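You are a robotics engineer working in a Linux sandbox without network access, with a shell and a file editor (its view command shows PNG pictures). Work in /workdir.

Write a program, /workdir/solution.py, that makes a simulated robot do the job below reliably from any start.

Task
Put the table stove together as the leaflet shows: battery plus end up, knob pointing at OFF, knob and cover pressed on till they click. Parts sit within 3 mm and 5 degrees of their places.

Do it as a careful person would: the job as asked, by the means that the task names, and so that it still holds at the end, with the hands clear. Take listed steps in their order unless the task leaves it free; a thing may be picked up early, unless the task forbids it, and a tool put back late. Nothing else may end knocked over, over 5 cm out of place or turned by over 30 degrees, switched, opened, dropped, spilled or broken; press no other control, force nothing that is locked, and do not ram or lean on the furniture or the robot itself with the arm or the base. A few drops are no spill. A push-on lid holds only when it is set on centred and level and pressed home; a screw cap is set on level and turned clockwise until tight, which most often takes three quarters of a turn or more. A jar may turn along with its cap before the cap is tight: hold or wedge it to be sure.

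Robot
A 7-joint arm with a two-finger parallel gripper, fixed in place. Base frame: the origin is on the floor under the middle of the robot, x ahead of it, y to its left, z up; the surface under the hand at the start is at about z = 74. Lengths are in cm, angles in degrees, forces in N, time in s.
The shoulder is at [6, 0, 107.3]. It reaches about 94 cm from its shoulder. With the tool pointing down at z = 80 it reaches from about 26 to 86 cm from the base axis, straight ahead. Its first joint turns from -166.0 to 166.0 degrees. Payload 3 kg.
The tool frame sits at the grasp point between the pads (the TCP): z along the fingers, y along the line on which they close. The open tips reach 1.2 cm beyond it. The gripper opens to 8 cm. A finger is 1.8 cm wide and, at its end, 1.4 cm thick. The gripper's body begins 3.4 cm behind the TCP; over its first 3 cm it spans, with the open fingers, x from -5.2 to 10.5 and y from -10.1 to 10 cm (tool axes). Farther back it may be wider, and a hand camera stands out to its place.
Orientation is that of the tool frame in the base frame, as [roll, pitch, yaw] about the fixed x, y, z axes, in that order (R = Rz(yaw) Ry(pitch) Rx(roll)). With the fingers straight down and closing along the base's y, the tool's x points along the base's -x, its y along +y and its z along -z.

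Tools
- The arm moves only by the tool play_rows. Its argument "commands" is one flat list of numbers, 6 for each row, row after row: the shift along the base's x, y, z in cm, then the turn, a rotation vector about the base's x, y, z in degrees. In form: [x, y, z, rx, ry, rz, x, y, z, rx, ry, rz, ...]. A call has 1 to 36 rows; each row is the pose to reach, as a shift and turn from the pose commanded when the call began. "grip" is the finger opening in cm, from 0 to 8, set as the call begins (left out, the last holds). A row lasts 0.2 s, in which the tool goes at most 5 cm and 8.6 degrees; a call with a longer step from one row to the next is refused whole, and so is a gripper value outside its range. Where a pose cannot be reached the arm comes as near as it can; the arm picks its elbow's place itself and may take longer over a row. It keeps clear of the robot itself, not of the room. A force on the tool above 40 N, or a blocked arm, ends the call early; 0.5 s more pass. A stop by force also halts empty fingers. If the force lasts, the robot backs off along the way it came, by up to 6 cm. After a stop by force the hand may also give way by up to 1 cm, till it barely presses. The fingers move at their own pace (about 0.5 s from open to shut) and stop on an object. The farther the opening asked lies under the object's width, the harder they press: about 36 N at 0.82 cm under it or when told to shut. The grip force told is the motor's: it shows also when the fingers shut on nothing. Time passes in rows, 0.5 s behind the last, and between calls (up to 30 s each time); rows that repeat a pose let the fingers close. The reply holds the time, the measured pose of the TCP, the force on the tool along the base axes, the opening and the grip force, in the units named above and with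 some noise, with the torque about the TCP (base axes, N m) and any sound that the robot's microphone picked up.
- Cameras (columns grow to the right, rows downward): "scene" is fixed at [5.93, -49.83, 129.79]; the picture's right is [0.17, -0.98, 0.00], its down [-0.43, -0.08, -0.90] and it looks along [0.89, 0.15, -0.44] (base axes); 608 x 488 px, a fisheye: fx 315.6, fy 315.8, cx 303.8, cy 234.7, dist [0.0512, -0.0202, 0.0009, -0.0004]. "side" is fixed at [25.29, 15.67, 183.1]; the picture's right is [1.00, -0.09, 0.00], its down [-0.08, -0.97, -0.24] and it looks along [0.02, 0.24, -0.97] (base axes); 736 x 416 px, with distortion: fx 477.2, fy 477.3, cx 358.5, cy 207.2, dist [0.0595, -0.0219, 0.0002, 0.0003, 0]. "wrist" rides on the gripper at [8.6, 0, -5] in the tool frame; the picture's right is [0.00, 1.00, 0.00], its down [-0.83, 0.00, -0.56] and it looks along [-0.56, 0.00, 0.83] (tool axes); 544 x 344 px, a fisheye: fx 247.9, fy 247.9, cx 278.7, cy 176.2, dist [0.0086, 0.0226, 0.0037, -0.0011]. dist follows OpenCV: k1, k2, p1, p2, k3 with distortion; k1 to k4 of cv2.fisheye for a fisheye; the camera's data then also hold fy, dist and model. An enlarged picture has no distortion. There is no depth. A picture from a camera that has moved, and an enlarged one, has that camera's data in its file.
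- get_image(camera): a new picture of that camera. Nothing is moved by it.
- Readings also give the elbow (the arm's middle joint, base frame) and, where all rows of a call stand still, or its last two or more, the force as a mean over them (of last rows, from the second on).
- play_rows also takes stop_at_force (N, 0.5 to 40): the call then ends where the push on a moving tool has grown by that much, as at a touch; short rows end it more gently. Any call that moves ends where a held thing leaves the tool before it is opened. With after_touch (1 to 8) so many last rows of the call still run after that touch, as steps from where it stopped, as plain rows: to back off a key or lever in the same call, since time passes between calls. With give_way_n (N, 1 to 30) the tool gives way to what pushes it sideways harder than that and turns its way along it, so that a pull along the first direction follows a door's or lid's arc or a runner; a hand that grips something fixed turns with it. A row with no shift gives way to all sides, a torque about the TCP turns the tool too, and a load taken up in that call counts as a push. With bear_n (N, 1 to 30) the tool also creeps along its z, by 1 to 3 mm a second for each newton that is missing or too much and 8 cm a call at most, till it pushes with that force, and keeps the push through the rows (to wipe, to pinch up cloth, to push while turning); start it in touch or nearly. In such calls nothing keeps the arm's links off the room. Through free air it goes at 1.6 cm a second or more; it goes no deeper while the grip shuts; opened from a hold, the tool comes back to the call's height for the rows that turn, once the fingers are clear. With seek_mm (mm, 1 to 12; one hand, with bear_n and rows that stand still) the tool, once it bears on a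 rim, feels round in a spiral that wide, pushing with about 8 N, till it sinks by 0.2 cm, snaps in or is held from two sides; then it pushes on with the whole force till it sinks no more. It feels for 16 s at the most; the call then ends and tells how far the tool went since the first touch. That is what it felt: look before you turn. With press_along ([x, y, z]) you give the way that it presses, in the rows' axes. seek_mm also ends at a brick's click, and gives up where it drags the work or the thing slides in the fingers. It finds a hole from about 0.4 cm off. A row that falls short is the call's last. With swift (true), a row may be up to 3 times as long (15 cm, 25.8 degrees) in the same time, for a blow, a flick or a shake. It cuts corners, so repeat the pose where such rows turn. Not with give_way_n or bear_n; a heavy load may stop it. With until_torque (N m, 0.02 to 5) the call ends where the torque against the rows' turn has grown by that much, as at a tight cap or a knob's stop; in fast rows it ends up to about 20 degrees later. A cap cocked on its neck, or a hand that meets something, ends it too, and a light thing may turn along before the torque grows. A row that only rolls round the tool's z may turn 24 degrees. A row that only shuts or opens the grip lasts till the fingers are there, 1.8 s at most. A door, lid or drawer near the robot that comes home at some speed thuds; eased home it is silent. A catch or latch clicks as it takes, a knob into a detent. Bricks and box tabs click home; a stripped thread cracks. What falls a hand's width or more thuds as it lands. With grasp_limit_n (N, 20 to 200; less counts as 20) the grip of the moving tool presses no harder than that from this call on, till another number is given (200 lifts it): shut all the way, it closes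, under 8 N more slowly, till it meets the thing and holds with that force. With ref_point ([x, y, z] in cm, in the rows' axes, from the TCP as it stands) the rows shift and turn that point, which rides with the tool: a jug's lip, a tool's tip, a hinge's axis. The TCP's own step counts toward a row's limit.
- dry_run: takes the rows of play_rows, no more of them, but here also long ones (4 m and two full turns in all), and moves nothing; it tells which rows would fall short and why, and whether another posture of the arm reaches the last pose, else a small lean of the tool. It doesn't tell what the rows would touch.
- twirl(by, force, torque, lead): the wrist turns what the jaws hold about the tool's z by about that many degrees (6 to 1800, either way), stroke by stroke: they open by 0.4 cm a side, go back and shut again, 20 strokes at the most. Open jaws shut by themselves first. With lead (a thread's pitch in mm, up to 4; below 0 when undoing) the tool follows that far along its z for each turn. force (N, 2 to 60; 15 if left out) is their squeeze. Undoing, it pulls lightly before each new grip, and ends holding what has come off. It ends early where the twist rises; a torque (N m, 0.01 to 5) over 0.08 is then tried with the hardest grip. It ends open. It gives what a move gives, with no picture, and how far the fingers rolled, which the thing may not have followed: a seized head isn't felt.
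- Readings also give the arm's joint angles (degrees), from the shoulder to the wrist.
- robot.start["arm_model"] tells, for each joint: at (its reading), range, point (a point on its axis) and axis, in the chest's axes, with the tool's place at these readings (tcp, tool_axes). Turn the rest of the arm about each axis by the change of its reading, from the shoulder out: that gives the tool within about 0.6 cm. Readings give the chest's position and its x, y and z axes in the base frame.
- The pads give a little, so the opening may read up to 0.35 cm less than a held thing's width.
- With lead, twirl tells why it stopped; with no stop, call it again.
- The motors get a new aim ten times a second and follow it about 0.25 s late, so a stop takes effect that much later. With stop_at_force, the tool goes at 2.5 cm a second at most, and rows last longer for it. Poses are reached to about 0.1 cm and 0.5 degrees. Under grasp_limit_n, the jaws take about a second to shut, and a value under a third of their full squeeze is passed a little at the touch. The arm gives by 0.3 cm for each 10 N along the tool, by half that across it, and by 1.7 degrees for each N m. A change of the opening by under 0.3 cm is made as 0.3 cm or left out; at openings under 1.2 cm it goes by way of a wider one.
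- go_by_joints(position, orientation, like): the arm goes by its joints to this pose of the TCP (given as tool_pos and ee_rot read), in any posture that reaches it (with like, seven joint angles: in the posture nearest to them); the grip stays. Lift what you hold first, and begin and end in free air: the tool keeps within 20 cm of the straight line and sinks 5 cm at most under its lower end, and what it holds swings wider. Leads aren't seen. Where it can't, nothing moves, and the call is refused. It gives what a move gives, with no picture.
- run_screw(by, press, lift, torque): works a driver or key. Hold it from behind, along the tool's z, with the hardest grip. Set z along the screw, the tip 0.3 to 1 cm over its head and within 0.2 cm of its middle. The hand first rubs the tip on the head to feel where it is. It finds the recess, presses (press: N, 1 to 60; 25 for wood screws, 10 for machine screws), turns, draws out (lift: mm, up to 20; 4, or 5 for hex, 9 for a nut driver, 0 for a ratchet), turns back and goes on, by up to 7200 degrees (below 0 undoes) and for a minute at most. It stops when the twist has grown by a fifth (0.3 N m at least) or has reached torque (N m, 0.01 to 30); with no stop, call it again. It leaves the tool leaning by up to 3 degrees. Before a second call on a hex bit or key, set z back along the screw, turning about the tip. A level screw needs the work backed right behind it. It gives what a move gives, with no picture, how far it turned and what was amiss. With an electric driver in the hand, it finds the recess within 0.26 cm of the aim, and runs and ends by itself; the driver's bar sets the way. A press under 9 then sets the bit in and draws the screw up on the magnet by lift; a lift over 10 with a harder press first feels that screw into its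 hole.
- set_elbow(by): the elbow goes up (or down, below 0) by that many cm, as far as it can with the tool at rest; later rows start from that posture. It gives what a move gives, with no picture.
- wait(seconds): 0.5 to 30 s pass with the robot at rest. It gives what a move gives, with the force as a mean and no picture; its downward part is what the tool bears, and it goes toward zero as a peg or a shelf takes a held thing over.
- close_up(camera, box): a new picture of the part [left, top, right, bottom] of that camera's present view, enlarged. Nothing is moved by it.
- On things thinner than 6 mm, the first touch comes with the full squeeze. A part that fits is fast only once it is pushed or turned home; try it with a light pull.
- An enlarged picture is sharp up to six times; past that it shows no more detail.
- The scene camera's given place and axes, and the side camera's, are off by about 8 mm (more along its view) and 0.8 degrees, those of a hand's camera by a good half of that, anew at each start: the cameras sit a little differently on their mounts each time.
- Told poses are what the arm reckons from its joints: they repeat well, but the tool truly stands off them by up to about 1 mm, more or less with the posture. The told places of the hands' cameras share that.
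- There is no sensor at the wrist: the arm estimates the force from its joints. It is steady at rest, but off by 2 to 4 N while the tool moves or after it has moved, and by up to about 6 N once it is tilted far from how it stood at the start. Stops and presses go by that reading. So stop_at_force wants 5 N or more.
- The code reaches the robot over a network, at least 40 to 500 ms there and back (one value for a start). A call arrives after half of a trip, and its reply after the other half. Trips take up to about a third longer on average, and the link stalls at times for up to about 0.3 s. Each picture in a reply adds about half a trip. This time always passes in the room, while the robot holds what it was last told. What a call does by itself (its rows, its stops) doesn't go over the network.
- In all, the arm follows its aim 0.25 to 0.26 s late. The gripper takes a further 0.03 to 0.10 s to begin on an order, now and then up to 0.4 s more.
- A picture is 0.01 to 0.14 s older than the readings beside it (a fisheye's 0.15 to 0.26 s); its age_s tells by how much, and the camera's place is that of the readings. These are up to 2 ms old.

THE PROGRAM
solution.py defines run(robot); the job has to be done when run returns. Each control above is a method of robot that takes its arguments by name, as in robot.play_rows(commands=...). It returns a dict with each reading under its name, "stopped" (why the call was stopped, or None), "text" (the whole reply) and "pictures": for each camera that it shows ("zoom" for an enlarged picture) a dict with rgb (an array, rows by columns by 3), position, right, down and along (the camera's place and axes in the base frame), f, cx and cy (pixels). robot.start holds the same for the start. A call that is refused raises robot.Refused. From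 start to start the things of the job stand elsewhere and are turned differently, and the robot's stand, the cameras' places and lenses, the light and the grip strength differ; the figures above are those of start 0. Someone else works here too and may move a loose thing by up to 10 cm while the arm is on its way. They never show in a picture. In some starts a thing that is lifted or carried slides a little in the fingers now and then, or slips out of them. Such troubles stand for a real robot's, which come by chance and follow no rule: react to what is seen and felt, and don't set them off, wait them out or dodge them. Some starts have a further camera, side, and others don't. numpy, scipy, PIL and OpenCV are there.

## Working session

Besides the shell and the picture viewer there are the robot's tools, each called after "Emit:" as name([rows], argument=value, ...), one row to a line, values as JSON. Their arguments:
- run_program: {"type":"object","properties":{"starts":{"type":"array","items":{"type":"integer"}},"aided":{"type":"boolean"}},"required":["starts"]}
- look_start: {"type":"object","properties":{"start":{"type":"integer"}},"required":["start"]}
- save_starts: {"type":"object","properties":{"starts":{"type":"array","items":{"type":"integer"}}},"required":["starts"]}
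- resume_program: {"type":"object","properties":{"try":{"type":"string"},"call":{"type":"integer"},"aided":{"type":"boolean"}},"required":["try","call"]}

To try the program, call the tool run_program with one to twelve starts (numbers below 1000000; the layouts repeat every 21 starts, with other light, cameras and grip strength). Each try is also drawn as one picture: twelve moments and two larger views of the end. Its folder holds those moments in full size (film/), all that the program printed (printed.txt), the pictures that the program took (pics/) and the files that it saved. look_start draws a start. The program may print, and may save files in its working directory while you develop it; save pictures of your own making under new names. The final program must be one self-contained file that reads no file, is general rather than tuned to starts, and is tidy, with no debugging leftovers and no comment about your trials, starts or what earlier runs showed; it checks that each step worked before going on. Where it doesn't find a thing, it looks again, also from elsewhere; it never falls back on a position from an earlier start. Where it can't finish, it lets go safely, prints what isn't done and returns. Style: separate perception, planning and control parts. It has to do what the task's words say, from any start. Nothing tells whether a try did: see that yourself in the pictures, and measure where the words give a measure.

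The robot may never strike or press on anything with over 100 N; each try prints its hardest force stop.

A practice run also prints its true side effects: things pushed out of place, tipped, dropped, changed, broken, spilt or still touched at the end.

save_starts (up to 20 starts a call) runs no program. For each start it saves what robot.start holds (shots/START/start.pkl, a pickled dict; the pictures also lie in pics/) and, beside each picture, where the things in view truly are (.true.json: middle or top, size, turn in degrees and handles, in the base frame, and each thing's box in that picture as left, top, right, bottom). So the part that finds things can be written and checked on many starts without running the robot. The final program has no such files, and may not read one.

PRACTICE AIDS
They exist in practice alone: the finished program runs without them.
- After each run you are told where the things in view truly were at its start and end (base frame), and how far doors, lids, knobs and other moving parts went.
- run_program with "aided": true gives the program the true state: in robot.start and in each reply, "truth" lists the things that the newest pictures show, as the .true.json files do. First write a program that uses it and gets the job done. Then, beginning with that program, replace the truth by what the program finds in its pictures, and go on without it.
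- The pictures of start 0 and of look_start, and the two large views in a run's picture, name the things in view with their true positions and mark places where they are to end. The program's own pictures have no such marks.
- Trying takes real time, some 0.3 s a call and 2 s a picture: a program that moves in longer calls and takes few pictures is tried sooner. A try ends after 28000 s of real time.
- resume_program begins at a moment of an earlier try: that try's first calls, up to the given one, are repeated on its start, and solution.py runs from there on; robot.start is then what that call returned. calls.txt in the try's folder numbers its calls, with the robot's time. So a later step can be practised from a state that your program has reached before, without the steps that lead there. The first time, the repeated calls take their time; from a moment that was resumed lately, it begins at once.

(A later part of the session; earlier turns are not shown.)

```bash
cd /workdir/dev; cat src/60*.py src/70*.py
```

```text
# ======================================================================================
# Planning, part 3: grasps, view points and ways that keep clear of everything
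# ======================================================================================

LEAST_GAPS = np.array([0.07] * 2 + [0.2] * 2 + [0.25] * 6)
EASY_GAPS = np.array([0.5] * 2 + [1.0] * 2 + [2.5] * 6)
NO_WAY = 1000.0
HOVER = 8.0


class Setback(Exception):
    """Something did not go as planned; the step may be tried again."""


class Impasse(Exception):
    """The job cannot be finished."""


@dataclass
class Landing:
    """The pose that a held part is to take, on a step's seat or on the table.

    The fingers open to opening when the part is short of that pose.
    """

    pose: np.ndarray
    opening: float
    short: float = 0.0
    step: Step = None


class Planner:
    def __init__(self, kinematics, world):
        self.kinematics, self.world = kinematics, world
        self.forget_setbacks()

    def forget_setbacks(self):
        """Tool poses that have failed are shunned, and a bump makes the planner wary, till a step is done."""
        self.shunned, self.wary = [], False

    def room_gap(self, points):
        """How far points are from the table top, the wall and the robot's own column."""
        gaps = np.minimum(points[..., 2] - TABLE, self.kinematics.radius(points) - 12)
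        table = self.world.table
        return np.minimum(gaps, table.half[0] - 1.5 - apply(inverse(table.pose), points)[..., 0]) if table else gaps

    def room_gaps(self, tools, opening):
        """For each tool pose the gap between each box of the hand and the room."""
        corners = np.einsum("tij,bcj->tbci", tools[:, :3, :3], hand_corners(opening))
        return self.room_gap(corners + tools[:, None, None, :3, 3]).min(2)

    def hand_gaps(self, tool, opening, things):
        """The gap at each box of the hand: a row for the room and one for each thing close by."""
        boxes, back = hand_boxes(opening), inverse(tool)
        middles, halves = boxes.mean(2), np.ptp(boxes, axis=2) / 2
        corners = apply(tool, hand_corners(opening))
        rows = [self.room_gap(corners).min(1)]
        low, high = corners.min((0, 1)) - 3, corners.max((0, 1)) + 3
        for thing in things:
            if norm(thing.middle - np.clip(thing.middle, low, high)) < thing.shape.reach:
                skin = thing.skin(1.0 if thing.shape is LEAFLET else 0.45)
                skin = apply(back, skin[skin[:, 2] > low[2]])
                skin = skin[(abs(skin - (2.7, 0, -10)) < (11, 14.5, 14)).all(1)].astype(np.float32)
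                if len(skin):
                    beyond = np.maximum(abs(skin[:, None] - np.float32(middles)) - np.float32(halves), 0)
                    rows.append(np.sqrt(np.einsum("ijk,ijk->ij", beyond, beyond).min(0)) - (thing.shape is LEAFLET))
        return np.array(rows)

    def reach_costs(self, tools):
        """What speaks against each tool pose on the part of the arm's joints and links."""
        joints, room = self.kinematics.solve(tools)
        _, axes, places = self.kinematics.forward(joints)
        knuckles = places[:, 5:6] + axes[:, 5:6] * [[-6], [6]]
        links = np.concatenate([np.linspace(places[:, 3], places[:, 5], 6, axis=1), knuckles], 1)
        free = self.room_gap(links[:, 4:]).min(1) > 7
        skins = np.vstack([thing.skin(2.0) for thing in self.world.without(self.world.held)])
        free &= KDTree(skins).query(links, distance_upper_bound=9)[0].min(1) > 8
        folded = np.maximum(joints[:, 3] - 144, 0) / 8 + np.maximum(5 - joints[:, 5], 0) / 8
        return np.where(free & (room > 3), 3 * np.maximum(1 - room / 25, 0) ** 2 + folded ** 2, NO_WAY)

    def best_station(self, tools, opening, things, biases=0.0, bound=NO_WAY):
        """Of poses for the tool to come down to, the cost and the number of the best one under bound."""
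        costs = 8 * abs(tools[:, 2, 1]) + abs(self.kinematics.roll(tools) + 20) / 400 + biases
        costs += [5.0 * sum(is_near(tool, other, 3, 18) for other in self.shunned) ** 2 for tool in tools]
        costs[(tools[:, 2, 2] > -0.2) | (abs(tools[:, 2, 1]) > 0.72)] = NO_WAY
        costs[(self.room_gaps(tools, opening) < LEAST_GAPS).any(1)] = NO_WAY
        hovers, some, best = tools.copy(), costs < bound, (bound, None)
        hovers[:, :3, 3] += way_out(tools) * HOVER
        if some.any():
            costs[some] += self.reach_costs(np.concatenate([tools[some], hovers[some]])).reshape(2, -1).max(0)
        for number in np.argsort(costs):
            crowding = 0.0
            for share in (0, 0.25, 0.55, 1):
                if costs[number] + crowding < best[0]:
                    gaps = self.hand_gaps(blend(tools[number], hovers[number], share), opening, things)
                    squeeze = (np.maximum(1 - gaps / EASY_GAPS, 0) ** 3).max(1).sum() * 3
                    crowding = max(crowding, squeeze if (gaps >= LEAST_GAPS).all() else NO_WAY)
            if costs[number] + crowding < best[0]:
                best = costs[number] + crowding, number
        return best

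    def seat(self, step):
        return self.world.get(step.base).pose @ step.seat

    def free_seats(self, part, reach=np.inf):
        """The seats within reach of a part on which no other part of its kind stands."""
        twins = [other.pose for other in self.world.certain(part).things if other.shape is part.shape]
        poses = {step: self.seat(step) for step in SEATS if step.shape is part.shape}
        return [step for step, pose in poses.items() if not any(is_near(twin, pose, 1, 181) for twin in twins)
                and norm((apply(pose, part.shape.middle) - part.middle)[:2]) < reach]

    def seating(self, part, grip, steps, bound=NO_WAY):
        """The cost of bringing a held part to one of some seats, and how to (None if there is no way under bound)."""
        others, best = self.world.without(part), (bound, None)
        for step, short, play in product(steps, (0, 0.35, 0.7, 1.6, 2.6), (0.45, 0.2)):
            extra, opening = 6 * short / step.depth + 2 * (play < 0.3), spread_for(grip.width, play)
            if short <= max(step.depth - 0.45, 0) and extra < best[0]:
                poses = equivalents(part.shape, self.seat(step))
                tools = raised(poses @ grip.tool, short + 0.1)
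                cost, number = self.best_station(tools, opening, others, extra, best[0])
                if number is not None:
                    best = cost, Landing(poses[number], opening, short, step)
        return best

    def parking(self, part, grip, place, bound=NO_WAY):
        """Like seating, for setting a part down at a place on the table, so that it ends as upright as may be."""
        held, tools = inverse(grip.tool), PITCHED.copy()
        poses = tools @ held
        leans, falls = tumbles(part.shape, poses)
        tools[:, :2, 3] -= (poses @ (*part.shape.middle, 1))[:, :2]
        tools[:, 2, 3] -= (poses[:, 2, :3] @ part.shape.hull.T).min(1) + poses[:, 2, 3]
        some, opening = slice(100, 235, 3), spread_for(grip.width, 0.9)
        tools = np.concatenate([shifted(spin @ tools[some], place) for spin in SPINS[::2]])
        biases = np.tile((leans / 6 + 3 * falls)[some], len(SPINS[::2]))
        cost, number = self.best_station(raised(tools, 0.1), opening, self.world.without(part), biases, bound)
        return cost, None if number is None else Landing(tools[number] @ held, opening)

    def free_place(self, part):
        """A place on the table with much room round it, well within reach and not far from the part."""
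        places = self.world.table.places(2.0, 8)
        taken = KDTree(np.vstack([thing.skin(1.0)[:, :2] for thing in self.world.without(part)]))
        worth = np.minimum(taken.query(places[:, :2])[0], 17) + np.minimum(self.world.table.inset(places), 14)
        worth -= np.maximum(abs(self.kinematics.radius(places) - 52) - 10, 0) / 2
        return places[(worth - norm(places - part.middle, axis=1) / 25).argmax()]

    def destinations(self, part, step):
        """Where a part may go and what that detour costs: to its own seat, or for a better grip elsewhere."""
        return [(0, self.seating, [step]), (25, self.seating, self.free_seats(part)),
                (35, self.parking, self.free_place(part))]

    def landing(self, part, grip, step):
        """Where to take a held part, or None."""
        best = NO_WAY, None
        for detour, plan, goal in self.destinations(part, step):
            if detour < best[0]:
                cost, landing = plan(part, grip, goal, best[0] - detour)
                best = (cost + detour, landing) if landing else best
        return best[1]

    def takings(self, part, choices):
        """For each of the grips that there is room for: its cost, itself, the part's matching pose, the opening."""
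        poses, options = equivalents(part.shape, part.pose), []
        for grip in choices:
            best, tools = (NO_WAY,), poses @ grip.approach
            for play, extra in ((0.9, 0), (0.4, 1), (0.2, 3)):
                opening = grip.opening(play)
                cost, number = self.best_station(tools, opening, self.world.things, extra + grip.cost, best[0])
                if number is not None:
                    best = cost, grip, poses[number], opening
            if best[0] < NO_WAY:
                options.append(best)
        return sorted(options, key=lambda option: option[0])

    def grasp(self, part, step):
        """The grip, the part's matching pose and the opening that serve best to bring it on its way, or None."""
        options = self.takings(part, grips_for(part)) or self.takings(part, askew_grips(part))
        best = NO_WAY, None
        for detour, plan, goal in self.destinations(part, step):
            for cost, *option in options:
                if cost + detour < best[0]:
                    more, landing = plan(part, option[0], goal, best[0] - cost - detour)
                    best = (cost + detour + more, option) if landing else best
        return best[1]

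    def touching(self, part, spots, biases=0.0):
        """A tool pose in which the shut fingers stand on one of some spots on a part."""
        choices = grips(0, 0, headings=range(0, 360, 15))
        tools = np.array([shifted(grip.tool, spot) for spot in spots for grip in choices])
        biases = np.add.outer(np.zeros(len(spots)) + biases, [2 * grip.cost for grip in choices]).ravel()
        number = self.best_station(tools, 0, self.world.without(part), biases)[1]
        if number is None:
            raise Setback(f"there is no room for the fingers at the {part.shape.name}")
        return tools[number]

    def dragging(self, part):
        """Two tool poses between which the shut fingers, standing on a part, draw it into the open."""
        skin, others, weight = part.skin(0.45), self.world.without(part), apply(part.pose, WEIGHTS[part.shape])
        points = [weight, *(weight + thinned(skin, 6)) / 2]
        spots = np.array([skin[(skin[:, 2] - norm((skin - point)[:, :2], axis=1) / 2).argmax()] for point in points])
        start = self.touching(part, spots, norm(spots - weight, axis=1))
        walls = np.vstack([thing.skin(0.6) for thing in others])
        walls, options = KDTree(walls[walls[:, 2] > skin[:, 2].min() + 0.15, :2]), []
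        for way in circle(1, 0, 0.26)[1]:
            shifts = way * np.arange(9)[:, None]
            gaps = walls.query((skin + shifts[:, None])[..., :2], distance_upper_bound=8)[0].clip(0, 8)
            levels = self.world.supported(weight + 1.3 * shifts)[:, 2]
            for shift, gap, level in zip(shifts[1:], gaps[1:], levels[1:]):
                falls = level != levels[0] or self.world.table.inset(weight + shift) < 5
                bumps = gap.min() < min(gaps[0].min(), 0.6)
                if falls or bumps or (self.hand_gaps(shifted(start, shift), 0, others) < LEAST_GAPS).any():
                    break
                options.append((gap.mean() - self.reach_costs([shifted(start, shift)])[0], shifted(start, shift)))
        if not options:
            raise Setback(f"there is no room to take the {part.shape.name}")
        return start, best_first(options)[0][1]

    def unloading(self, part, tool):
        """The tool's pose, moved to a free place and as far down as the hand can go."""
        place = self.free_place(part)
        goal = frame(turn=Z * (self.kinematics.azimuth(place) - self.kinematics.azimuth(tool[:3, 3]))) @ tool
        goal[:3, 3] = place
        return raised(goal, 0.3 - self.room_gaps(goal[None], 8).min())

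    def view_point(self, points, distance, mount, earlier):
        """A tool pose from which the camera sees the points, from another side than the earlier views."""
        target, tools, biases = points.mean(0), [], []
        things = self.world.without(self.world.held)
        for extra, swing, pitch in lattice((0, 8, 16), span(160, 20), (-25, -10, 10, 25)):
            tool = tool_pose((0, 0, 0), self.kinematics.azimuth(target) + swing, pitch)
            tools.append(shifted(tool, target - apply(tool @ mount, Z * (distance + extra))))
            apart = min([norm((tool @ mount)[:3, 2] - unit(target - view.eye)) for view in earlier], default=1)
            biases.append(extra / 8 + abs(swing) / 90 + abs(pitch + 10) / 30 + 10 * max(0.55 - apart, 0))
        costs, best = self.reach_costs(np.array(tools)) + biases, (NO_WAY, None)
        for number in np.argsort(costs):
            if costs[number] < best[0] and self.hand_gaps(tools[number], 8, things).min() > 2.5:
                eye = (tools[number] @ mount)[:3, 3]
                cost = costs[number] + 6 * np.any([thing.hides(points, eye) for thing in things], axis=0).mean()
                best = (cost, tools[number]) if cost < best[0] else best
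        if best[1] is None:
            raise Setback("there is no place to look from")
        return best[1]

    def hub(self, pose, height):
        """A tool pose between the robot and the given one, where the hand has room to turn."""
        return tool_pose(self.kinematics.place(self.kinematics.azimuth(pose[:3, 3]), 46, height), heading_of(pose))

    def route(self, start, end, opening):
        """The way to end, if need be by way of places where the hand has room to turn."""
        body = hand_skin(round(opening, 1))
        if self.world.held:
            body = np.vstack([body, apply(inverse(start), self.world.held.skin(0.6))])
        for stops in ([start, end], [start, self.hub(start, TABLE + 25), self.hub(end, TABLE + 25), end]):
            legs = [self.way(*ends, body, opening) for ends in zip(stops, stops[1:])]
            if all(leg is not None for leg in legs):
                return np.concatenate(legs)
        raise Setback("there is no clear way")

    def way(self, start, end, body, opening):
        """Tool poses up from start and across to end, or to above end where things close by are tall.

        A part is carried low and away from the table's edges. The empty hand, which goes fast,
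        stays over everything that someone might have pushed into its way.
        """
        load = self.world.held
        things = self.world.without(load)
        under = Relief(things, 2)
        around = Relief([thing for thing in things if thing.shape is not LEAFLET], 12)
        aside = unit(np.cross(Z, (end - start)[:3, 3])) * min(norm((end - start)[:2, 3]) / 25, 1)
        options = []
        for bow in span(20, 5):
            tools = self.crossing(start, end, TABLE, bow * aside)
            tools[:, 2, 3] = 0
            points = [apply(tool, body) for tool in tools]
            heights = np.array([(under.at(some) - some[:, 2]).max() for some in points])
            if not load or self.wary:
                hang = np.array([-some[:, 2].min() for some in points])
                heights = np.maximum(heights, np.maximum(around.at(tools[:, :3, 3]), TABLE + 4) + hang)
            heights = np.array([start[2, 3], *(heights + 1.5), end[2, 3]])
            heights = np.max([heights[:-2], heights[1:-1], heights[2:]], axis=0)
            tools[:, 2, 3] = np.minimum(np.maximum.accumulate(heights), np.maximum.accumulate(heights[::-1])[::-1])
            brink = np.maximum(1 - self.world.table.inset(tools[:, :3, 3]) / 15, 0).mean() if load else 0
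            if self.room_gaps(tools[1:], opening).min() > 0.2:
                options.append((-tools[:, 2, 3].mean() - abs(bow) / 8 - 12 * brink, tools))
        for _, tools in best_first(options):
            if self.reach_costs(tools[1:]).max() < NO_WAY:
                return tools
        return None

    def crossing(self, start, end, height, bow):
        """Poses from over start to over end, no lower than height, bulging sideways by bow."""
        kinematics, ends = self.kinematics, np.array([start, end])
        rolls, places = kinematics.roll(ends), np.maximum(ends[:, :3, 3], (-np.inf, -np.inf, height))
        leans = [frame(turn=-Z * heading_of(pose)) @ pose for pose in ends]
        length, turn = norm(places[1] - places[0]) + norm(bow), max(np.ptp(rolls), norm(turn_between(*leans)))
        tools = []
        for share in np.linspace(0, 1, int(max(length / 2.5, turn / 6)) + 2):
            place = places[0] + share * (places[1] - places[0]) + 4 * share * (1 - share) * bow
            heading = kinematics.azimuth(place) - rolls[0] - share * (rolls[1] - rolls[0])
            tools.append(frame(turn=Z * heading) @ blend(*leans, share))
            tools[-1][:3, 3] = place
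        return np.array(tools)


# ======================================================================================
# Control: moving the arm and working the fingers
# ======================================================================================

GIVE = 0.03  # cm that the arm yields for each newton


def subdivided(poses, shift, turn):
    """The poses after the first, with more between them so that no step is longer than given."""
    steps = []
    for start, end in zip(poses, poses[1:]):
        count = int(max(norm(end[:3, 3] - start[:3, 3]) / shift, norm(turn_between(start, end)) / turn)) + 1
        steps += [blend(start, end, (i + 1) / count) for i in range(count)]
    return steps


class Arm:
    """Moves the tool through absolute poses, keeps the newest readings and minds the held part."""

    def __init__(self, robot, world):
        self.robot, self.world = robot, world
        self.sounds = ""
        self.note(robot.start)
        self.aim = self.tool

    def note(self, reply):
        tool = frame(reply["tool_pos"])
        tool[:3, :3] = Rotation.from_euler("xyz", reply["ee_rot"], degrees=True).as_matrix()
        if self.world.held:
            self.world.held.pose = tool @ inverse(self.tool) @ self.world.held.pose
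        self.tool, self.opening, self.force = tool, reply["gripper_width"], np.array(reply["force"])
        self.swivel = abs(reply["joint angles"][2])
        self.sounds += str(reply.get("heard") or "")

    def check_hold(self):
        if self.world.held and self.opening < 0.06:
            raise Setback(f"the {self.world.lose().shape.name} slipped out of the fingers")

    def play(self, poses, **options):
        """One call of rows. Returns why it was stopped, or None."""
        rows = [[*(pose[:3, 3] - self.aim[:3, 3]), *turn_between(self.aim, pose)] for pose in poses]
        reply = self.robot.play_rows(commands=np.round(rows, 4).ravel().tolist(), **options)
        self.note(reply)
        stopped = reply["stopped"] or next((key for key in reply if key.startswith("out of reach")), None)
        if stopped and "row's line" in stopped:
            self.aim = self.stop_on([self.aim, *poses])
        else:
            self.aim = self.tool if stopped or "bear_n" in options else poses[-1]
        self.check_hold()
        return stopped

    def stop_on(self, path):
        """The commanded pose after a stop: on the path, as far along as the tool got."""
        poses = np.array(subdivided(path, 0.04, 0.2))
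        gaps = norm((poses - self.tool) * (10, 10, 10, 1), axis=(1, 2))
        return poses[gaps.argmin()] if gaps.min() < 0.8 else self.tool

    def follow(self, poses, pace=4.0, rest=0, **options):
        rows = subdivided([self.aim, *poses], pace, 7.5)
        rows += rows[-1:] * rest
        for first in range(0, len(rows), 22):
            stopped = self.play(rows[first:first + 22], **options)
            if stopped:
                return stopped
        return None

    def go(self, poses, pace=4.0, **options):
        """Follows poses through free air."""
        stopped = self.follow(poses, pace, rest=3, **options)
        if stopped or not is_near(self.tool, poses[-1], 0.5, 2.5):
            self.aim = self.tool
            raise Setback(f"the arm did not get through ({stopped or 'it fell short'})")

    def close_in(self, *poses):
        """Goes gently through poses close by, and takes out what the tool then misses of the last."""
        self.go(poses, 0.5, stop_at_force=8)
        miss = (poses[-1] - self.tool)[:3, 3]
        if norm(miss) > 0.1:
            self.aim = shifted(self.aim, -0.6 * miss)
            self.go(poses[-1:])

    def lower(self, depth, force, pace=0.12):
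        """Goes straight down by depth, or till it meets that much force; tells whether it met anything."""
        before = self.force[2]
        stopped = self.follow([raised(self.aim, -depth)], pace, stop_at_force=force)
        return bool(stopped) or self.force[2] - before > max(0.6 * force, 6)

    def feel_in(self):
        """Lets a part that stands on the rim of its hole feel its way in."""
        self.play([self.aim] * 4, bear_n=10, seek_mm=3, press_along=[0, 0, -1])

    def ease(self, gap=0.0):
        """Takes the load off what the tool stands on."""
        self.follow([raised(self.aim, gap + GIVE * max(self.force[2] - 2, 0))], 0.3, rest=1)

    def withdraw(self, distance):
        self.follow([shifted(self.aim, way_out(self.aim) * distance)], 1.0, rest=3)

    def rise_to(self, height):
        self.follow([raised(self.aim, max(height - self.aim[2, 3], 0))], rest=3)

    def raise_elbow(self):
        self.note(self.robot.set_elbow(by=30))
        self.check_hold()

    def change_posture(self, pose, joints):
        """Goes by the joints to a pose in free air, in the posture nearest to the given one."""
        angles = Rotation.from_matrix(pose[:3, :3]).as_euler("xyz", degrees=True)
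        with suppress(self.robot.Refused):
            self.note(self.robot.go_by_joints(
                position=pose[:3, 3].tolist(), orientation=angles.tolist(), like=joints.tolist()))
        self.aim = self.tool
        self.check_hold()

    def wait(self, seconds=0.5):
        self.note(self.robot.wait(seconds=seconds))
        self.check_hold()

    def set_fingers(self, opening):
        self.play([self.aim] * 4, grip=opening)
```

```bash
cd /workdir/dev; cat src/80*.py src/55*.py
```

```text
# ======================================================================================
# Looking round: perception that needs the arm to move
# ======================================================================================

UPRIGHT = np.eye(4)
LOOSE_PARTS = (PAN, RING, BATTERY, CAP, COVER, KNOB, HEAD, PROBE, IGNITER)

# The likeness under which a thing is surely gone, from which it is where it was expected, from
# which it counts as found anew, and from which it needs no second look.
GONE, THERE, FOUND, SURE = 0.16, 0.28, 0.4, 0.56

# How far a thing may be off, along and about the axes of the tool or of its place.
FIRM_IN_HAND = (0.012, 0.012, 0.012, 0.3, 0.3, 0.3)
IN_HAND = (0.8, 0.04, 0.8, 7, 14, 7)
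SWUNG_IN_HAND = (2.0, 0.04, 2.0, 3, 80, 4)
ON_SEAT = (0.06, 0.06, 0.8, 4, 4, 8)
ASKEW_ON_SEAT = (0.06, 0.06, 1.8, 15, 15, 20)
NUDGED = (1.5, 1.5, 0.15, 0.15, 0.15, 4)


class Scout:
    """Finds the things and keeps the world up to date."""

    def __init__(self, arm, camera, planner, world):
        self.arm, self.camera, self.planner, self.world = arm, camera, planner, world
        self.kinematics = planner.kinematics
        self.measured, self.leads = set(), {}

    def mind_posture(self):
        """Brings an elbow that has swung aside back up, and unwinds an arm that has wound itself up."""
        arm = self.arm
        if arm.swivel > 35:
            arm.raise_elbow()
        if arm.swivel > 70:
            arm.rise_to(TABLE + 30)
            goal = self.planner.hub(arm.tool, TABLE + 34)
            arm.change_posture(goal, self.kinematics.solve([goal])[0][0])

    def travel(self, goal):
        """Goes to a pose, or to above it where tall things are near; a held part goes slowly."""
        self.mind_posture()
        way = self.planner.route(self.arm.aim, goal, self.arm.opening)
        try:
            self.arm.go(way, **({"stop_at_force": 10} if self.world.held else {}))
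        except Setback:
            self.planner.wary |= bool(self.world.held)
            raise

    def stand_at(self, azimuth, radius):
        """Goes high over everything to a place from which the camera looks outward."""
        goal = tool_pose(self.kinematics.place(azimuth, radius, TABLE + 38), azimuth)
        middle = (self.arm.aim + goal)[:3, 3] / 2
        bow = heading_vector(self.kinematics.azimuth(middle)) * max(radius - self.kinematics.radius(middle), 0)
        self.arm.go(self.planner.crossing(self.arm.aim, goal, TABLE + 31, bow))

    def find_stove(self, radius):
        ahead = self.kinematics.azimuth(self.arm.tool[:3, 3])
        for swing in (0, -25, 25, -50, 50, -70, 70):
            self.stand_at(ahead + swing, radius)
            view, = self.camera.take(self.camera.whole)
            places = self.kinematics.place(ahead + swing, 55, TABLE + PLATE) + lattice(*[span(42, 0.3)] * 2, [0])
            for _, base in hunt([view], BURNER_BASE, [UPRIGHT], places, 0.3, self.world)[:2]:
                turns, everywhere = spun(STOVE, UPRIGHT, 0.6), np.ones_like(view.rgb[..., 0])
                for _, pose in sweep(view, STOVE, turns, base.pose[None, :3, 3], 0.5, view.directions, everywhere):
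                    stove = Thing(STOVE, pose)
                    if fit([view], stove, [], (1, 1, 0.5, 0.5, 0.5, 2)) > 0.5:
                        return stove
        raise Setback("the stove is nowhere to be seen")

    def panorama(self, radius):
        """Wide and sharp views of the whole table, and the stove; the camera's place is measured on the way."""
        camera, wide, sharp = self.camera, [], []
        stove = self.find_stove(radius)
        in_camera, tool = inverse(self.arm.tool @ camera.mount) @ stove.pose, self.arm.tool
        for azimuth in self.kinematics.azimuth(stove.middle) + np.linspace(-52, 48, 6):
            self.stand_at(azimuth, radius)
            whole, *halves = camera.take(camera.whole, camera.box(0, -19, 21.5), camera.box(0, 12, 18.5))
            wide, sharp = wide + [whole], sharp + halves
        pad_view = overlaid(wide)
        for _ in range(2):
            mount = mount_from_pads(pad_view)
            for view in [pad_view, *wide, *sharp]:
                view.set_mount(mount)
        pose = tool @ mount @ in_camera
        stove.pose = frame((*pose[:2, 3], TABLE + PLATE), Z * bearing(pose[:3, 0]))
        for reaches in ((14, 8), (4, 2)):
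            camera.mount = calibrate(pad_view, wide + sharp, stove, reaches)
        return wide, sharp, stove

    def survey(self):
        """Finds the table and all things on it; those that don't show clearly are noted as doubtful."""
        world = self.world
        for radius in (36.0, 41.0, 32.0):
            wide, sharp, stove = self.panorama(radius)
            if fit(wide + sharp, stove, []) > 0.55:
                break
        else:
            raise Setback("the pictures of the stove do not agree")
        world.table = table = find_table(wide, self.kinematics.shoulder)
        world.things.append(stove)
        stand = self.enter(wide, STAND, spun(STAND, UPRIGHT, 0.6), table.places(0.6, 6), 0.6)
        world.things += [Thing(FIN, stand.pose @ holder) for holder in HOLDERS]
        facing = spun(LEAFLET, UPRIGHT, 1.2, bearing(table.pose[:3, 0]) - 90, 40)
        self.enter(wide, LEAFLET, facing, table.places(1.0, 8), 1.0)
        for shape in LOOSE_PARTS:
            rests = [UPRIGHT] if is_round(shape) else spun(shape, UPRIGHT, 0.6)
            self.enter(sharp + wide if shape is PAN else sharp, shape, rests, world.vacant(table.places(0.2)), 0.2)

    def enter(self, views, shape, rests, places, step):
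        """Adds the best match for a shape to the world, and keeps the places of close rivals as leads."""
        found = hunt(views, shape, rests, places, step, self.world)
        worth, thing = found[0] if found else (0.0, Thing(shape, self.world.table.pose))
        self.world.things.append(thing)
        self.leads[thing] = [other.pose[:3, 3] for promise, other in found[1:4] if promise > 0.6 * worth]
        if worth < FOUND:
            self.world.doubt(thing)
        return thing

    def expect(self, thing, likeness, least=THERE):
        if likeness < least:
            self.world.doubt(thing)
            raise Setback(f"the {thing.shape.name} is not where it was")

    def look_at(self, part):
        """Measures a resting part from where the hand is."""
        views = self.camera.take(self.camera.box_round(part.skin(1.0), 1.2))
        spin = 0.01 if is_round(part.shape) and abs(part.pose[2, 2]) > 0.99 else 12
        play, expected = (1.2, 1.2, 0.3, 0.8, 0.8, spin), part.pose
        likeness = track(views, part, self.world.certain(part).things, play, frame(part.middle))
        part.pose = part.pose if likeness >= THERE else expected
        self.expect(part, likeness)

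    def look_in_hand(self):
        """Measures the held part, which counts as unmoved unless the picture clearly says otherwise.

        Tells whether it could be made out.
        """
        part, tool = self.world.held, self.arm.tool
        screens, clearly = self.world.certain(part).things, 0.04 if part.shape is FIN else 0.12
        for margin, play, least in ((1.2, IN_HAND, FOUND), (3.0, SWUNG_IN_HAND, THERE)):
            views = self.camera.take(self.camera.box_round(part.skin(1.0), margin))
            unmoved, moved = replace(part), replace(part)
            likeness, pose = fit(views, unmoved, screens, FIRM_IN_HAND, (9, 4, 2), tool), unmoved.pose
            if (better := track(views, moved, screens, play, tool)) > likeness + clearly:
                likeness, pose = better, moved.pose
            if likeness > least:
                part.pose = pose
                return True
        return False

    def fit_base(self, base, views, centre):
        """Fits the stove or the stand so that it is most exact at centre; returns its likeness."""
        trial = replace(base)
        likeness = track(views, trial, self.world.certain().without(base), NUDGED, frame(centre))
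        if likeness >= THERE:
            self.world.move(base, trial.pose)
        return likeness

    def look_at_seat(self, step):
        base, camera = self.world.get(step.base), self.camera
        centre = apply(base.pose, (*step.seat[:2, 3], 1))
        self.expect(base, self.fit_base(base, camera.take(camera.whole, camera.box_round(centre, 5.5)), centre))

    def look_on_seat(self, part):
        """Measures a part that was just put on the stove; tells whether it shows there."""
        stove, camera = self.world.get(STOVE), self.camera
        views = camera.take(camera.box_round(part.skin(1.0), 2.0), camera.whole)
        self.expect(stove, self.fit_base(stove, views, part.pose[:3, 3]))
        return track(views[:1], part, self.world.certain(part).things, ON_SEAT) > THERE

    def neighbours(self, views, part):
        """Yields the things round a part that should show well in the views."""
        for thing in self.world.certain(part).things:
            if norm((thing.middle - part.middle)[:2]) < thing.shape.reach + 14:
                shares = [sighting.share for sighting in sightings_of(views, thing, self.world.without(thing))]
                if max(shares, default=0) > (0.7 if thing.shape in TIPS else 0.25):
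                    yield thing

    def check_surroundings(self, part):
        """Makes sure that the things which show round a part are still where they were."""
        views, world = self.camera.take(self.camera.whole), self.world
        for thing in self.neighbours(views, part):
            if thing not in [*self.measured, *world.riders(world.get(STOVE))]:
                self.expect(thing, fit(views, replace(thing), world.without(thing)), GONE)

    def check_knocks(self, views, part):
        """Measures anew what a falling part may have shifted or tipped."""
        for thing in self.neighbours(views, part):
            if thing.shape in (STOVE, STAND):
                likeness = self.fit_base(thing, views, thing.middle)
            elif thing.shape is FIN:
                trial = replace(thing)
                likeness = track(views, trial, self.world.certain(part, thing).things, ASKEW_ON_SEAT)
                thing.pose = trial.pose if likeness > FOUND else thing.pose
            else:
                continue
            if thing not in self.measured:
                self.expect(thing, likeness, GONE)

    def views_of(self, points, distance, margin, earlier=()):
        """Views of some points from two sides, other than those of the earlier views."""
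        views = []
        if not self.world.held and self.arm.opening < 7.5:
            self.travel(self.arm.aim)
            self.arm.set_fingers(8)
        for _ in range(2):
            self.travel(self.planner.view_point(thinned(points, 60), distance, self.camera.mount, [*earlier, *views]))
            views += self.camera.take(self.camera.box_round(points, margin))
        return views

    def close_views(self, part, earlier=()):
        """Views of a part from two sides, to which the base that carries it is fitted too."""
        views = self.views_of(part.skin(1.0), 14 + 1.5 * part.shape.reach, 2.0, earlier)
        for base in self.world.certain().things:
            if base.shape in (STOVE, STAND) and lies_over(base, part.middle):
                self.fit_base(base, views, part.middle)
        return views

    def look_over(self, parts):
        """Measures several parts on the stove in the same views; returns those that show."""
        skin = np.vstack([part.skin(1.0) for part in parts])
        try:
            views = self.views_of(skin, 26, 1.0)
        except Setback:
            return []
        self.fit_base(self.world.get(STOVE), views, skin.mean(0))
        return [part for part in parts if track(views, part, self.world.without(part), ON_SEAT) > FOUND]

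    def areas_round(self, thing, step):
        """Yields twice the places round where a thing was, then round its leads, then all over the table."""
        table, last = self.world.table, thing.pose[:3, 3]
        places, spots = table.places(step), sorted(table.places(20, 16), key=lambda spot: norm(spot - last))
        for spot in [last, last, *self.leads.pop(thing, []), *spots]:
            near = places[norm((places - spot)[:, :2], axis=1) < 14.5]
            if len(near) and self.kinematics.radius(spot) < 98:
                yield near

    def find_base(self, base):
        """Finds the stove, the stand or the leaflet after it has been pushed along the table."""
        others, rest, views = self.world.certain(base), frame(turn=Z * bearing(base.pose[:3, 0])), []
        for places in self.areas_round(base, 0.5):
            places[:, 2] = TABLE + PLATE * (base.shape is STOVE)
            views = self.views_of(apply(shifted(rest, places.mean(0)), base.shape.skin(2.0)), 42, 10, views)
            found = hunt(views, base.shape, spun(base.shape, rest, 0.5, 0, 45), places, 0.5, others)
            for _, thing in found[:3]:
                change = thing.pose @ inverse(base.pose)
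                riders = [Thing(part.shape, change @ part.pose) for part in self.world.riders(base)]
                if fit(views, thing, others.things + riders) > FOUND:
                    return thing.pose
        return None

    def on_seats(self, views, part, reach):
        """Yields (likeness, thing) for a part that sits, well or badly, on each free seat within reach of it."""
        others = self.world.certain(part).things
        play = (*ASKEW_ON_SEAT[:5], 1) if is_round(part.shape) else ASKEW_ON_SEAT
        for step in self.planner.free_seats(part, reach):
            thing = Thing(step.shape, self.planner.seat(step))
            track(views, thing, others, play)
            yield fit(views, thing, others, (0.15, 0.15, 0.2, 3, 3, 3), (4, 2)), thing

    def find_on_seat(self, part):
        """Finds a part that sits on a seat close to where it was."""
        for step in self.planner.free_seats(part, 2.5)[:1]:
            views = self.close_views(Thing(step.shape, self.planner.seat(step)))
            for likeness, thing in best_first(self.on_seats(views, part, 2.5)):
                if likeness > (FOUND if lean_of(thing.pose) < 9 else SURE):
                    return thing.pose
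        return None

    def examine(self, part, thing, guesses):
        """Looks closely at what may be the part, if need be from four sides. Returns (credit, thing)."""
        views, worth = [], FOUND
        while len(views) < 4 and GONE < worth < SURE:
            views += self.close_views(thing, views)
            near = thing.middle + lattice(*[span(2, 0.25)] * 2, [0])
            worth, thing = find_part(views, part.shape, near, [thing.pose, *guesses], self.world.certain(part))[0]
        return worth, thing

    def find_loose(self, part):
        """Finds a part wherever and however it lies."""
        views, best = [], (THERE, None)
        for places in self.areas_round(part, 0.25):
            views = self.views_of(self.world.certain().supported(places), 30, part.shape.reach / 2, views)
            self.check_knocks(views, part)
            guesses = [thing.pose for _, thing in self.on_seats(views, part, 10)]
            found, examined = find_part(views, part.shape, places, guesses, self.world.certain(part)), []
            for promise, thing in found[:6]:
                if promise > 0.7 * best[0] and all(norm(thing.middle - spot) > 2 for spot in examined):
                    examined.append(thing.middle)
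                    guesses = [other.pose for _, other in found if norm(other.middle - thing.middle) < 2][1:4]
                    worth, thing = self.examine(part, thing, guesses)
                    best = (worth, thing.pose) if worth > best[0] else best
                if best[0] >= SURE:
                    break
            if best[0] > FOUND:
                break
        return best[1]

    def find_again(self, thing):
        self.world.doubt(thing)
        pose = self.find_on_seat(thing) if thing.shape in TIPS else self.find_base(thing)
        if pose is None and thing.shape in TIPS:
            pose = self.find_loose(thing)
        if pose is None:
            raise Impasse(f"the {thing.shape.name} is nowhere to be seen")
        self.world.move(thing, pose)
        self.world.doubtful.remove(thing)
        self.measured.add(thing)

    def clear_doubts(self):
        """Finds the doubtful things: the large ones first, and of equal ones the last that was missed."""
        while self.world.doubtful:
            self.find_again(max(reversed(self.world.doubtful), key=lambda thing: thing.shape.reach))


# ======================================================================================
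# Planning, part 2: the leaflet's steps and the ways to hold each part
# ======================================================================================


@dataclass(eq=False)
class Step:
    """A part and its seat in the frame of a base; it enters the seat depth above its end."""

    shape: Shape
    seat: np.ndarray
    depth: float
    pressed: bool = False
    clicks: bool = False
    topples: bool = False
    base: Shape = STOVE


STEPS = [
    Step(IGNITER, raised(frame(SPARK_SOCKET), 0.4), 1.4),
    Step(PROBE, raised(frame(PROBE_SOCKET), 0.4), 1.4),
    Step(HEAD, frame(Z * 0.4), 1.6),
    Step(PAN, frame(), 0.4),
    Step(RING, frame(Z * 3.8), 1.2),
    Step(CAP, frame(Z * 3.8), 1.2, pressed=True),
    *(Step(FIN, pose, 1.58, topples=True) for pose in SLOTS),
    Step(BATTERY, raised(frame(WELL), -3.8), 5.2, pressed=True),
    Step(COVER, frame(WELL), 1.4, pressed=True, clicks=True),
    Step(KNOB, raised(frame(STEM, Z * 90), 0.2), 1.1, pressed=True, clicks=True),
]

# All seats that a part can stand on, for instance to be gripped anew.
SEATS = STEPS + [Step(FIN, pose, 1.4, base=STAND) for pose in HOLDERS]
SEATS += [replace(step, seat=step.seat @ frame(turn=Z * 180)) for step in SEATS if step.shape is FIN]


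def spread_for(width, play):
    """The opening that leaves play at each side of a part."""
    return float(np.clip(width + 2 * play, 1.5, 8))


@dataclass(eq=False)
class Grip:
    """The tool's pose in the frame of a part, the part's width there, and what speaks against it.

    For a shallow grip the fingertips go on down till they touch what the part lies on.
    A hand that comes askew, by a motion given in its own frame, turns the part as it closes.
    """

    tool: np.ndarray
    width: float
    cost: float
    shallow: bool = False
    skew: np.ndarray = field(default_factory=frame)

    @property
    def approach(self):
        return self.tool @ self.skew

    def opening(self, play):
        return spread_for(self.width, play + norm(turn_between(self.tool, self.approach)) / 45)


def grips(tips, width, cost=0.0, at=(0, 0), headings=(0,)):
    """Grips from above at several pitches, with the fingertips reaching down to the height tips."""
    found = []
    for pitch in range(-40, 31, 10):
        height = tips + 1.2 * np.cos(np.radians(pitch)) + 0.9 * abs(np.sin(np.radians(pitch)))
        found += [Grip(tool_pose((*at, height), heading, pitch), width, cost + abs(pitch) / 25)
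                  for heading in headings]
    return found


GRIPS = {
    IGNITER: grips(1.75, 1.2) + grips(3.85, 0.24, 4),
    PROBE: grips(1.75, 1.2) + grips(3.8, 0.6, 4),
    HEAD: grips(1.9, 5.4) + grips(3.55, 2.8, 2),
    PAN: grips(0.8, 0.3, 0, (7.29, 0), (90, -90)) + grips(1.15, 0.3, 1, (7.29, 0), (90, -90)),
    RING: grips(0.25, 5.8),
    CAP: grips(1.42, 2.4),
    FIN: grips(5.55, 6.6, 0, (2.1, 0), (90, -90)) + grips(5.0, 0.5, 8, (0.3, 0), (0, 180)),
    BATTERY: grips(4.6, 3.3),
    COVER: grips(0.9, 5.0),
    KNOB: grips(0.25, 4.0, headings=range(0, 360, 15)),
}

# Where a fallen part can be pinched: a point, the closing line (None: any diameter), width and cost.
PINCHES = {
    IGNITER: [(Z * 2.4, None, 1.2, 0), (Z * 2.9, None, 1.2, 0.3), (Z * 2.25, Z, 4.5, 4)],
    PROBE: [(Z * 2.4, None, 1.2, 0), (Z * 2.9, None, 1.2, 0.3), (Z * 2.4, Z, 4.8, 4)],
    HEAD: [(Z * 2.75, None, 5.4, 0), (Z * 4.1, None, 2.8, 2), (Z * 0.7, None, 2.15, 2), (Z * 2.3, Z, 4.6, 4)],
    PAN: [],
    RING: [(Z * 0.55, None, 5.8, 0)],
    CAP: [(Z * 1.65, None, 2.4, 0), (Z * 0.5, None, 1.05, 2), (Z * 1.18, Z, 2.35, 4)],
    FIN: [((0, 0, 4.4), X, 2.4, 0), ((2.1, 0, 6.65), X, 6.6, 1.5), ((0, 0, 2.5), X, 2.4, 1), ((0, 0, 0.9), X, 2.4, 2),
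          ((3, 0, 6.7), Z, 1.4, 3), ((4.5, 0, 6.8), Z, 1.05, 4), ((0.3, 0, 3.7), Z, 7.4, 3),
          ((0, 0, 6.5), Y, 0.5, 4), ((4.3, 0, 6.9), Y, 0.5, 4), ((0, 0, 3.5), Y, 0.5, 4), ((0, 0, 0.9), Y, 0.5, 4)],
    BATTERY: [(Z * 4.0, None, 3.3, 0), (Z * 5.0, None, 3.3, 0.5), (Z * 2.5, None, 3.3, 0), (Z * 1.2, None, 3.3, 0.5),
              (Z * 3.07, Z, 6.15, 4)],
    COVER: [(Z * 1.8, None, 5.0, 0)],
    KNOB: [(Z * 0.65, None, 4.0, 0), (Z * 1.8, X, 4.0, 0.5), (Z * 2.1, Y, 0.94, 2)],
}
PAD = lattice(np.linspace(-0.9, 0.9, 37), [0], np.linspace(-0.6, 1.2, 37))
SPINS = [frame(turn=Z * angle) for angle in range(0, 360, 15)]
PITCHED = np.array([tool_pose((0, 0, 0), 0, pitch) for pitch in range(-180, 180)])


def equivalents(shape, pose):
    """The poses in which a part looks as it does in this one."""
    return np.array([pose @ spin for spin in SPINS] if is_round(shape) else [pose])


def way_out(tool):
    """The steepest direction in which open fingers can leave a part."""
    return unit(Z - tool[..., :3, 1] * tool[..., 2:3, 1])


def grips_for(part):
    """The usual grips, and for a part that is not upright those that suit the way it lies."""
    found = list(GRIPS[part.shape])
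    if not is_round(part.shape) and lean_of(part.pose) <= 12:
        slants = np.degrees([np.arcsin((part.pose @ grip.tool)[2, 1]) for grip in found])
        found = [replace(grip, skew=frame(turn=X * slant)) for grip, slant in zip(found, slants)]
    for point, line, width, cost in PINCHES[part.shape] if lean_of(part.pose) > 12 else ():
        line = unit(np.cross(part.pose[:3, 2] + X * 1e-6, Z)) if line is None else part.pose[:3, :3] @ line
        up = unit(Z - line * line[2])
        for side, pitch, depth in lattice((1, -1), range(-60, 46, 5), (1.2, 0.8, 0.48, 0)) if up[2] > 0.7 else ():
            tool = np.eye(4)
            tool[:3, :3] = np.column_stack([np.cross(up, line * side), line * side, -up])
            tool = tool @ frame(turn=-Y * pitch)
            pad = apply(tool, PAD)
            spot = pad[abs(pad @ up - (pad @ up).min() - depth) < 0.06].mean(0)
            tool = inverse(part.pose) @ shifted(tool, apply(part.pose, point) - spot)
            found.append(Grip(tool, width, cost + 0.4 / max(depth, 0.16) + (pitch / 45) ** 2, depth == 0))
    return found


def askew_grips(part):
    """Grips for a tight place: at a slant for a part that stands, with a twist for one that lies."""
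    if lean_of(part.pose) <= 12:
        return [replace(grip, tool=frame(turn=Z * spin) @ grip.tool, skew=frame(turn=X * slant),
                        cost=grip.cost + abs(slant) / 10)
                for grip in GRIPS[part.shape] if is_round(part.shape) and grip.cost < 2
                for spin, slant in lattice((0, 5, 10), span(20, 10))]
    found = []
    for grip in grips_for(part):
        up = (part.pose @ grip.tool)[2, :3]
        found += [replace(grip, skew=frame(Z, up * twist) @ frame(-Z), cost=grip.cost + abs(twist) / 8)
                  for twist in (-36, -24, -12, 12, 24, 36) if grip.width < 3.5 and up[2] < -0.85]
    return found


def tumbles(shape, poses):
    """How a part tumbles when it is let go on the table in each of a full circle of poses, a degree apart.

    Returns for each the lean at which it is likely to come to rest, and how far its weight sinks.
    """
    heights = (poses[:, 2, :3] @ (WEIGHTS[shape] - shape.hull).T).max(1)
    rests = heights <= np.minimum(np.roll(heights, 1), np.roll(heights, -1))
    around = (np.arange(360)[:, None] + np.arange(-180, 180)) % 360
    level = heights[around[:, 178:183]].max(1, keepdims=True)
    valleys = np.cumsum(heights[around] > level, axis=1)
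    reached = rests[around] & (valleys == valleys[:, 180:181])
    leans = (lean_of(poses)[around] * reached).max(1)
    return leans[around[:, 176:185]].mean(1), heights - np.where(reached, heights[around], level).min(1)


def offset_from(part, seat):
    """How far a part's foot or middle is from where it would be on its seat, and how far it is turned."""
    pose = inverse(seat) @ part.pose
    distance = max(norm(apply(pose, point) - point) for point in (np.zeros(3), part.shape.middle))
    return distance, lean_of(pose) if is_round(part.shape) else norm(turn_between(np.eye(4), pose))
```

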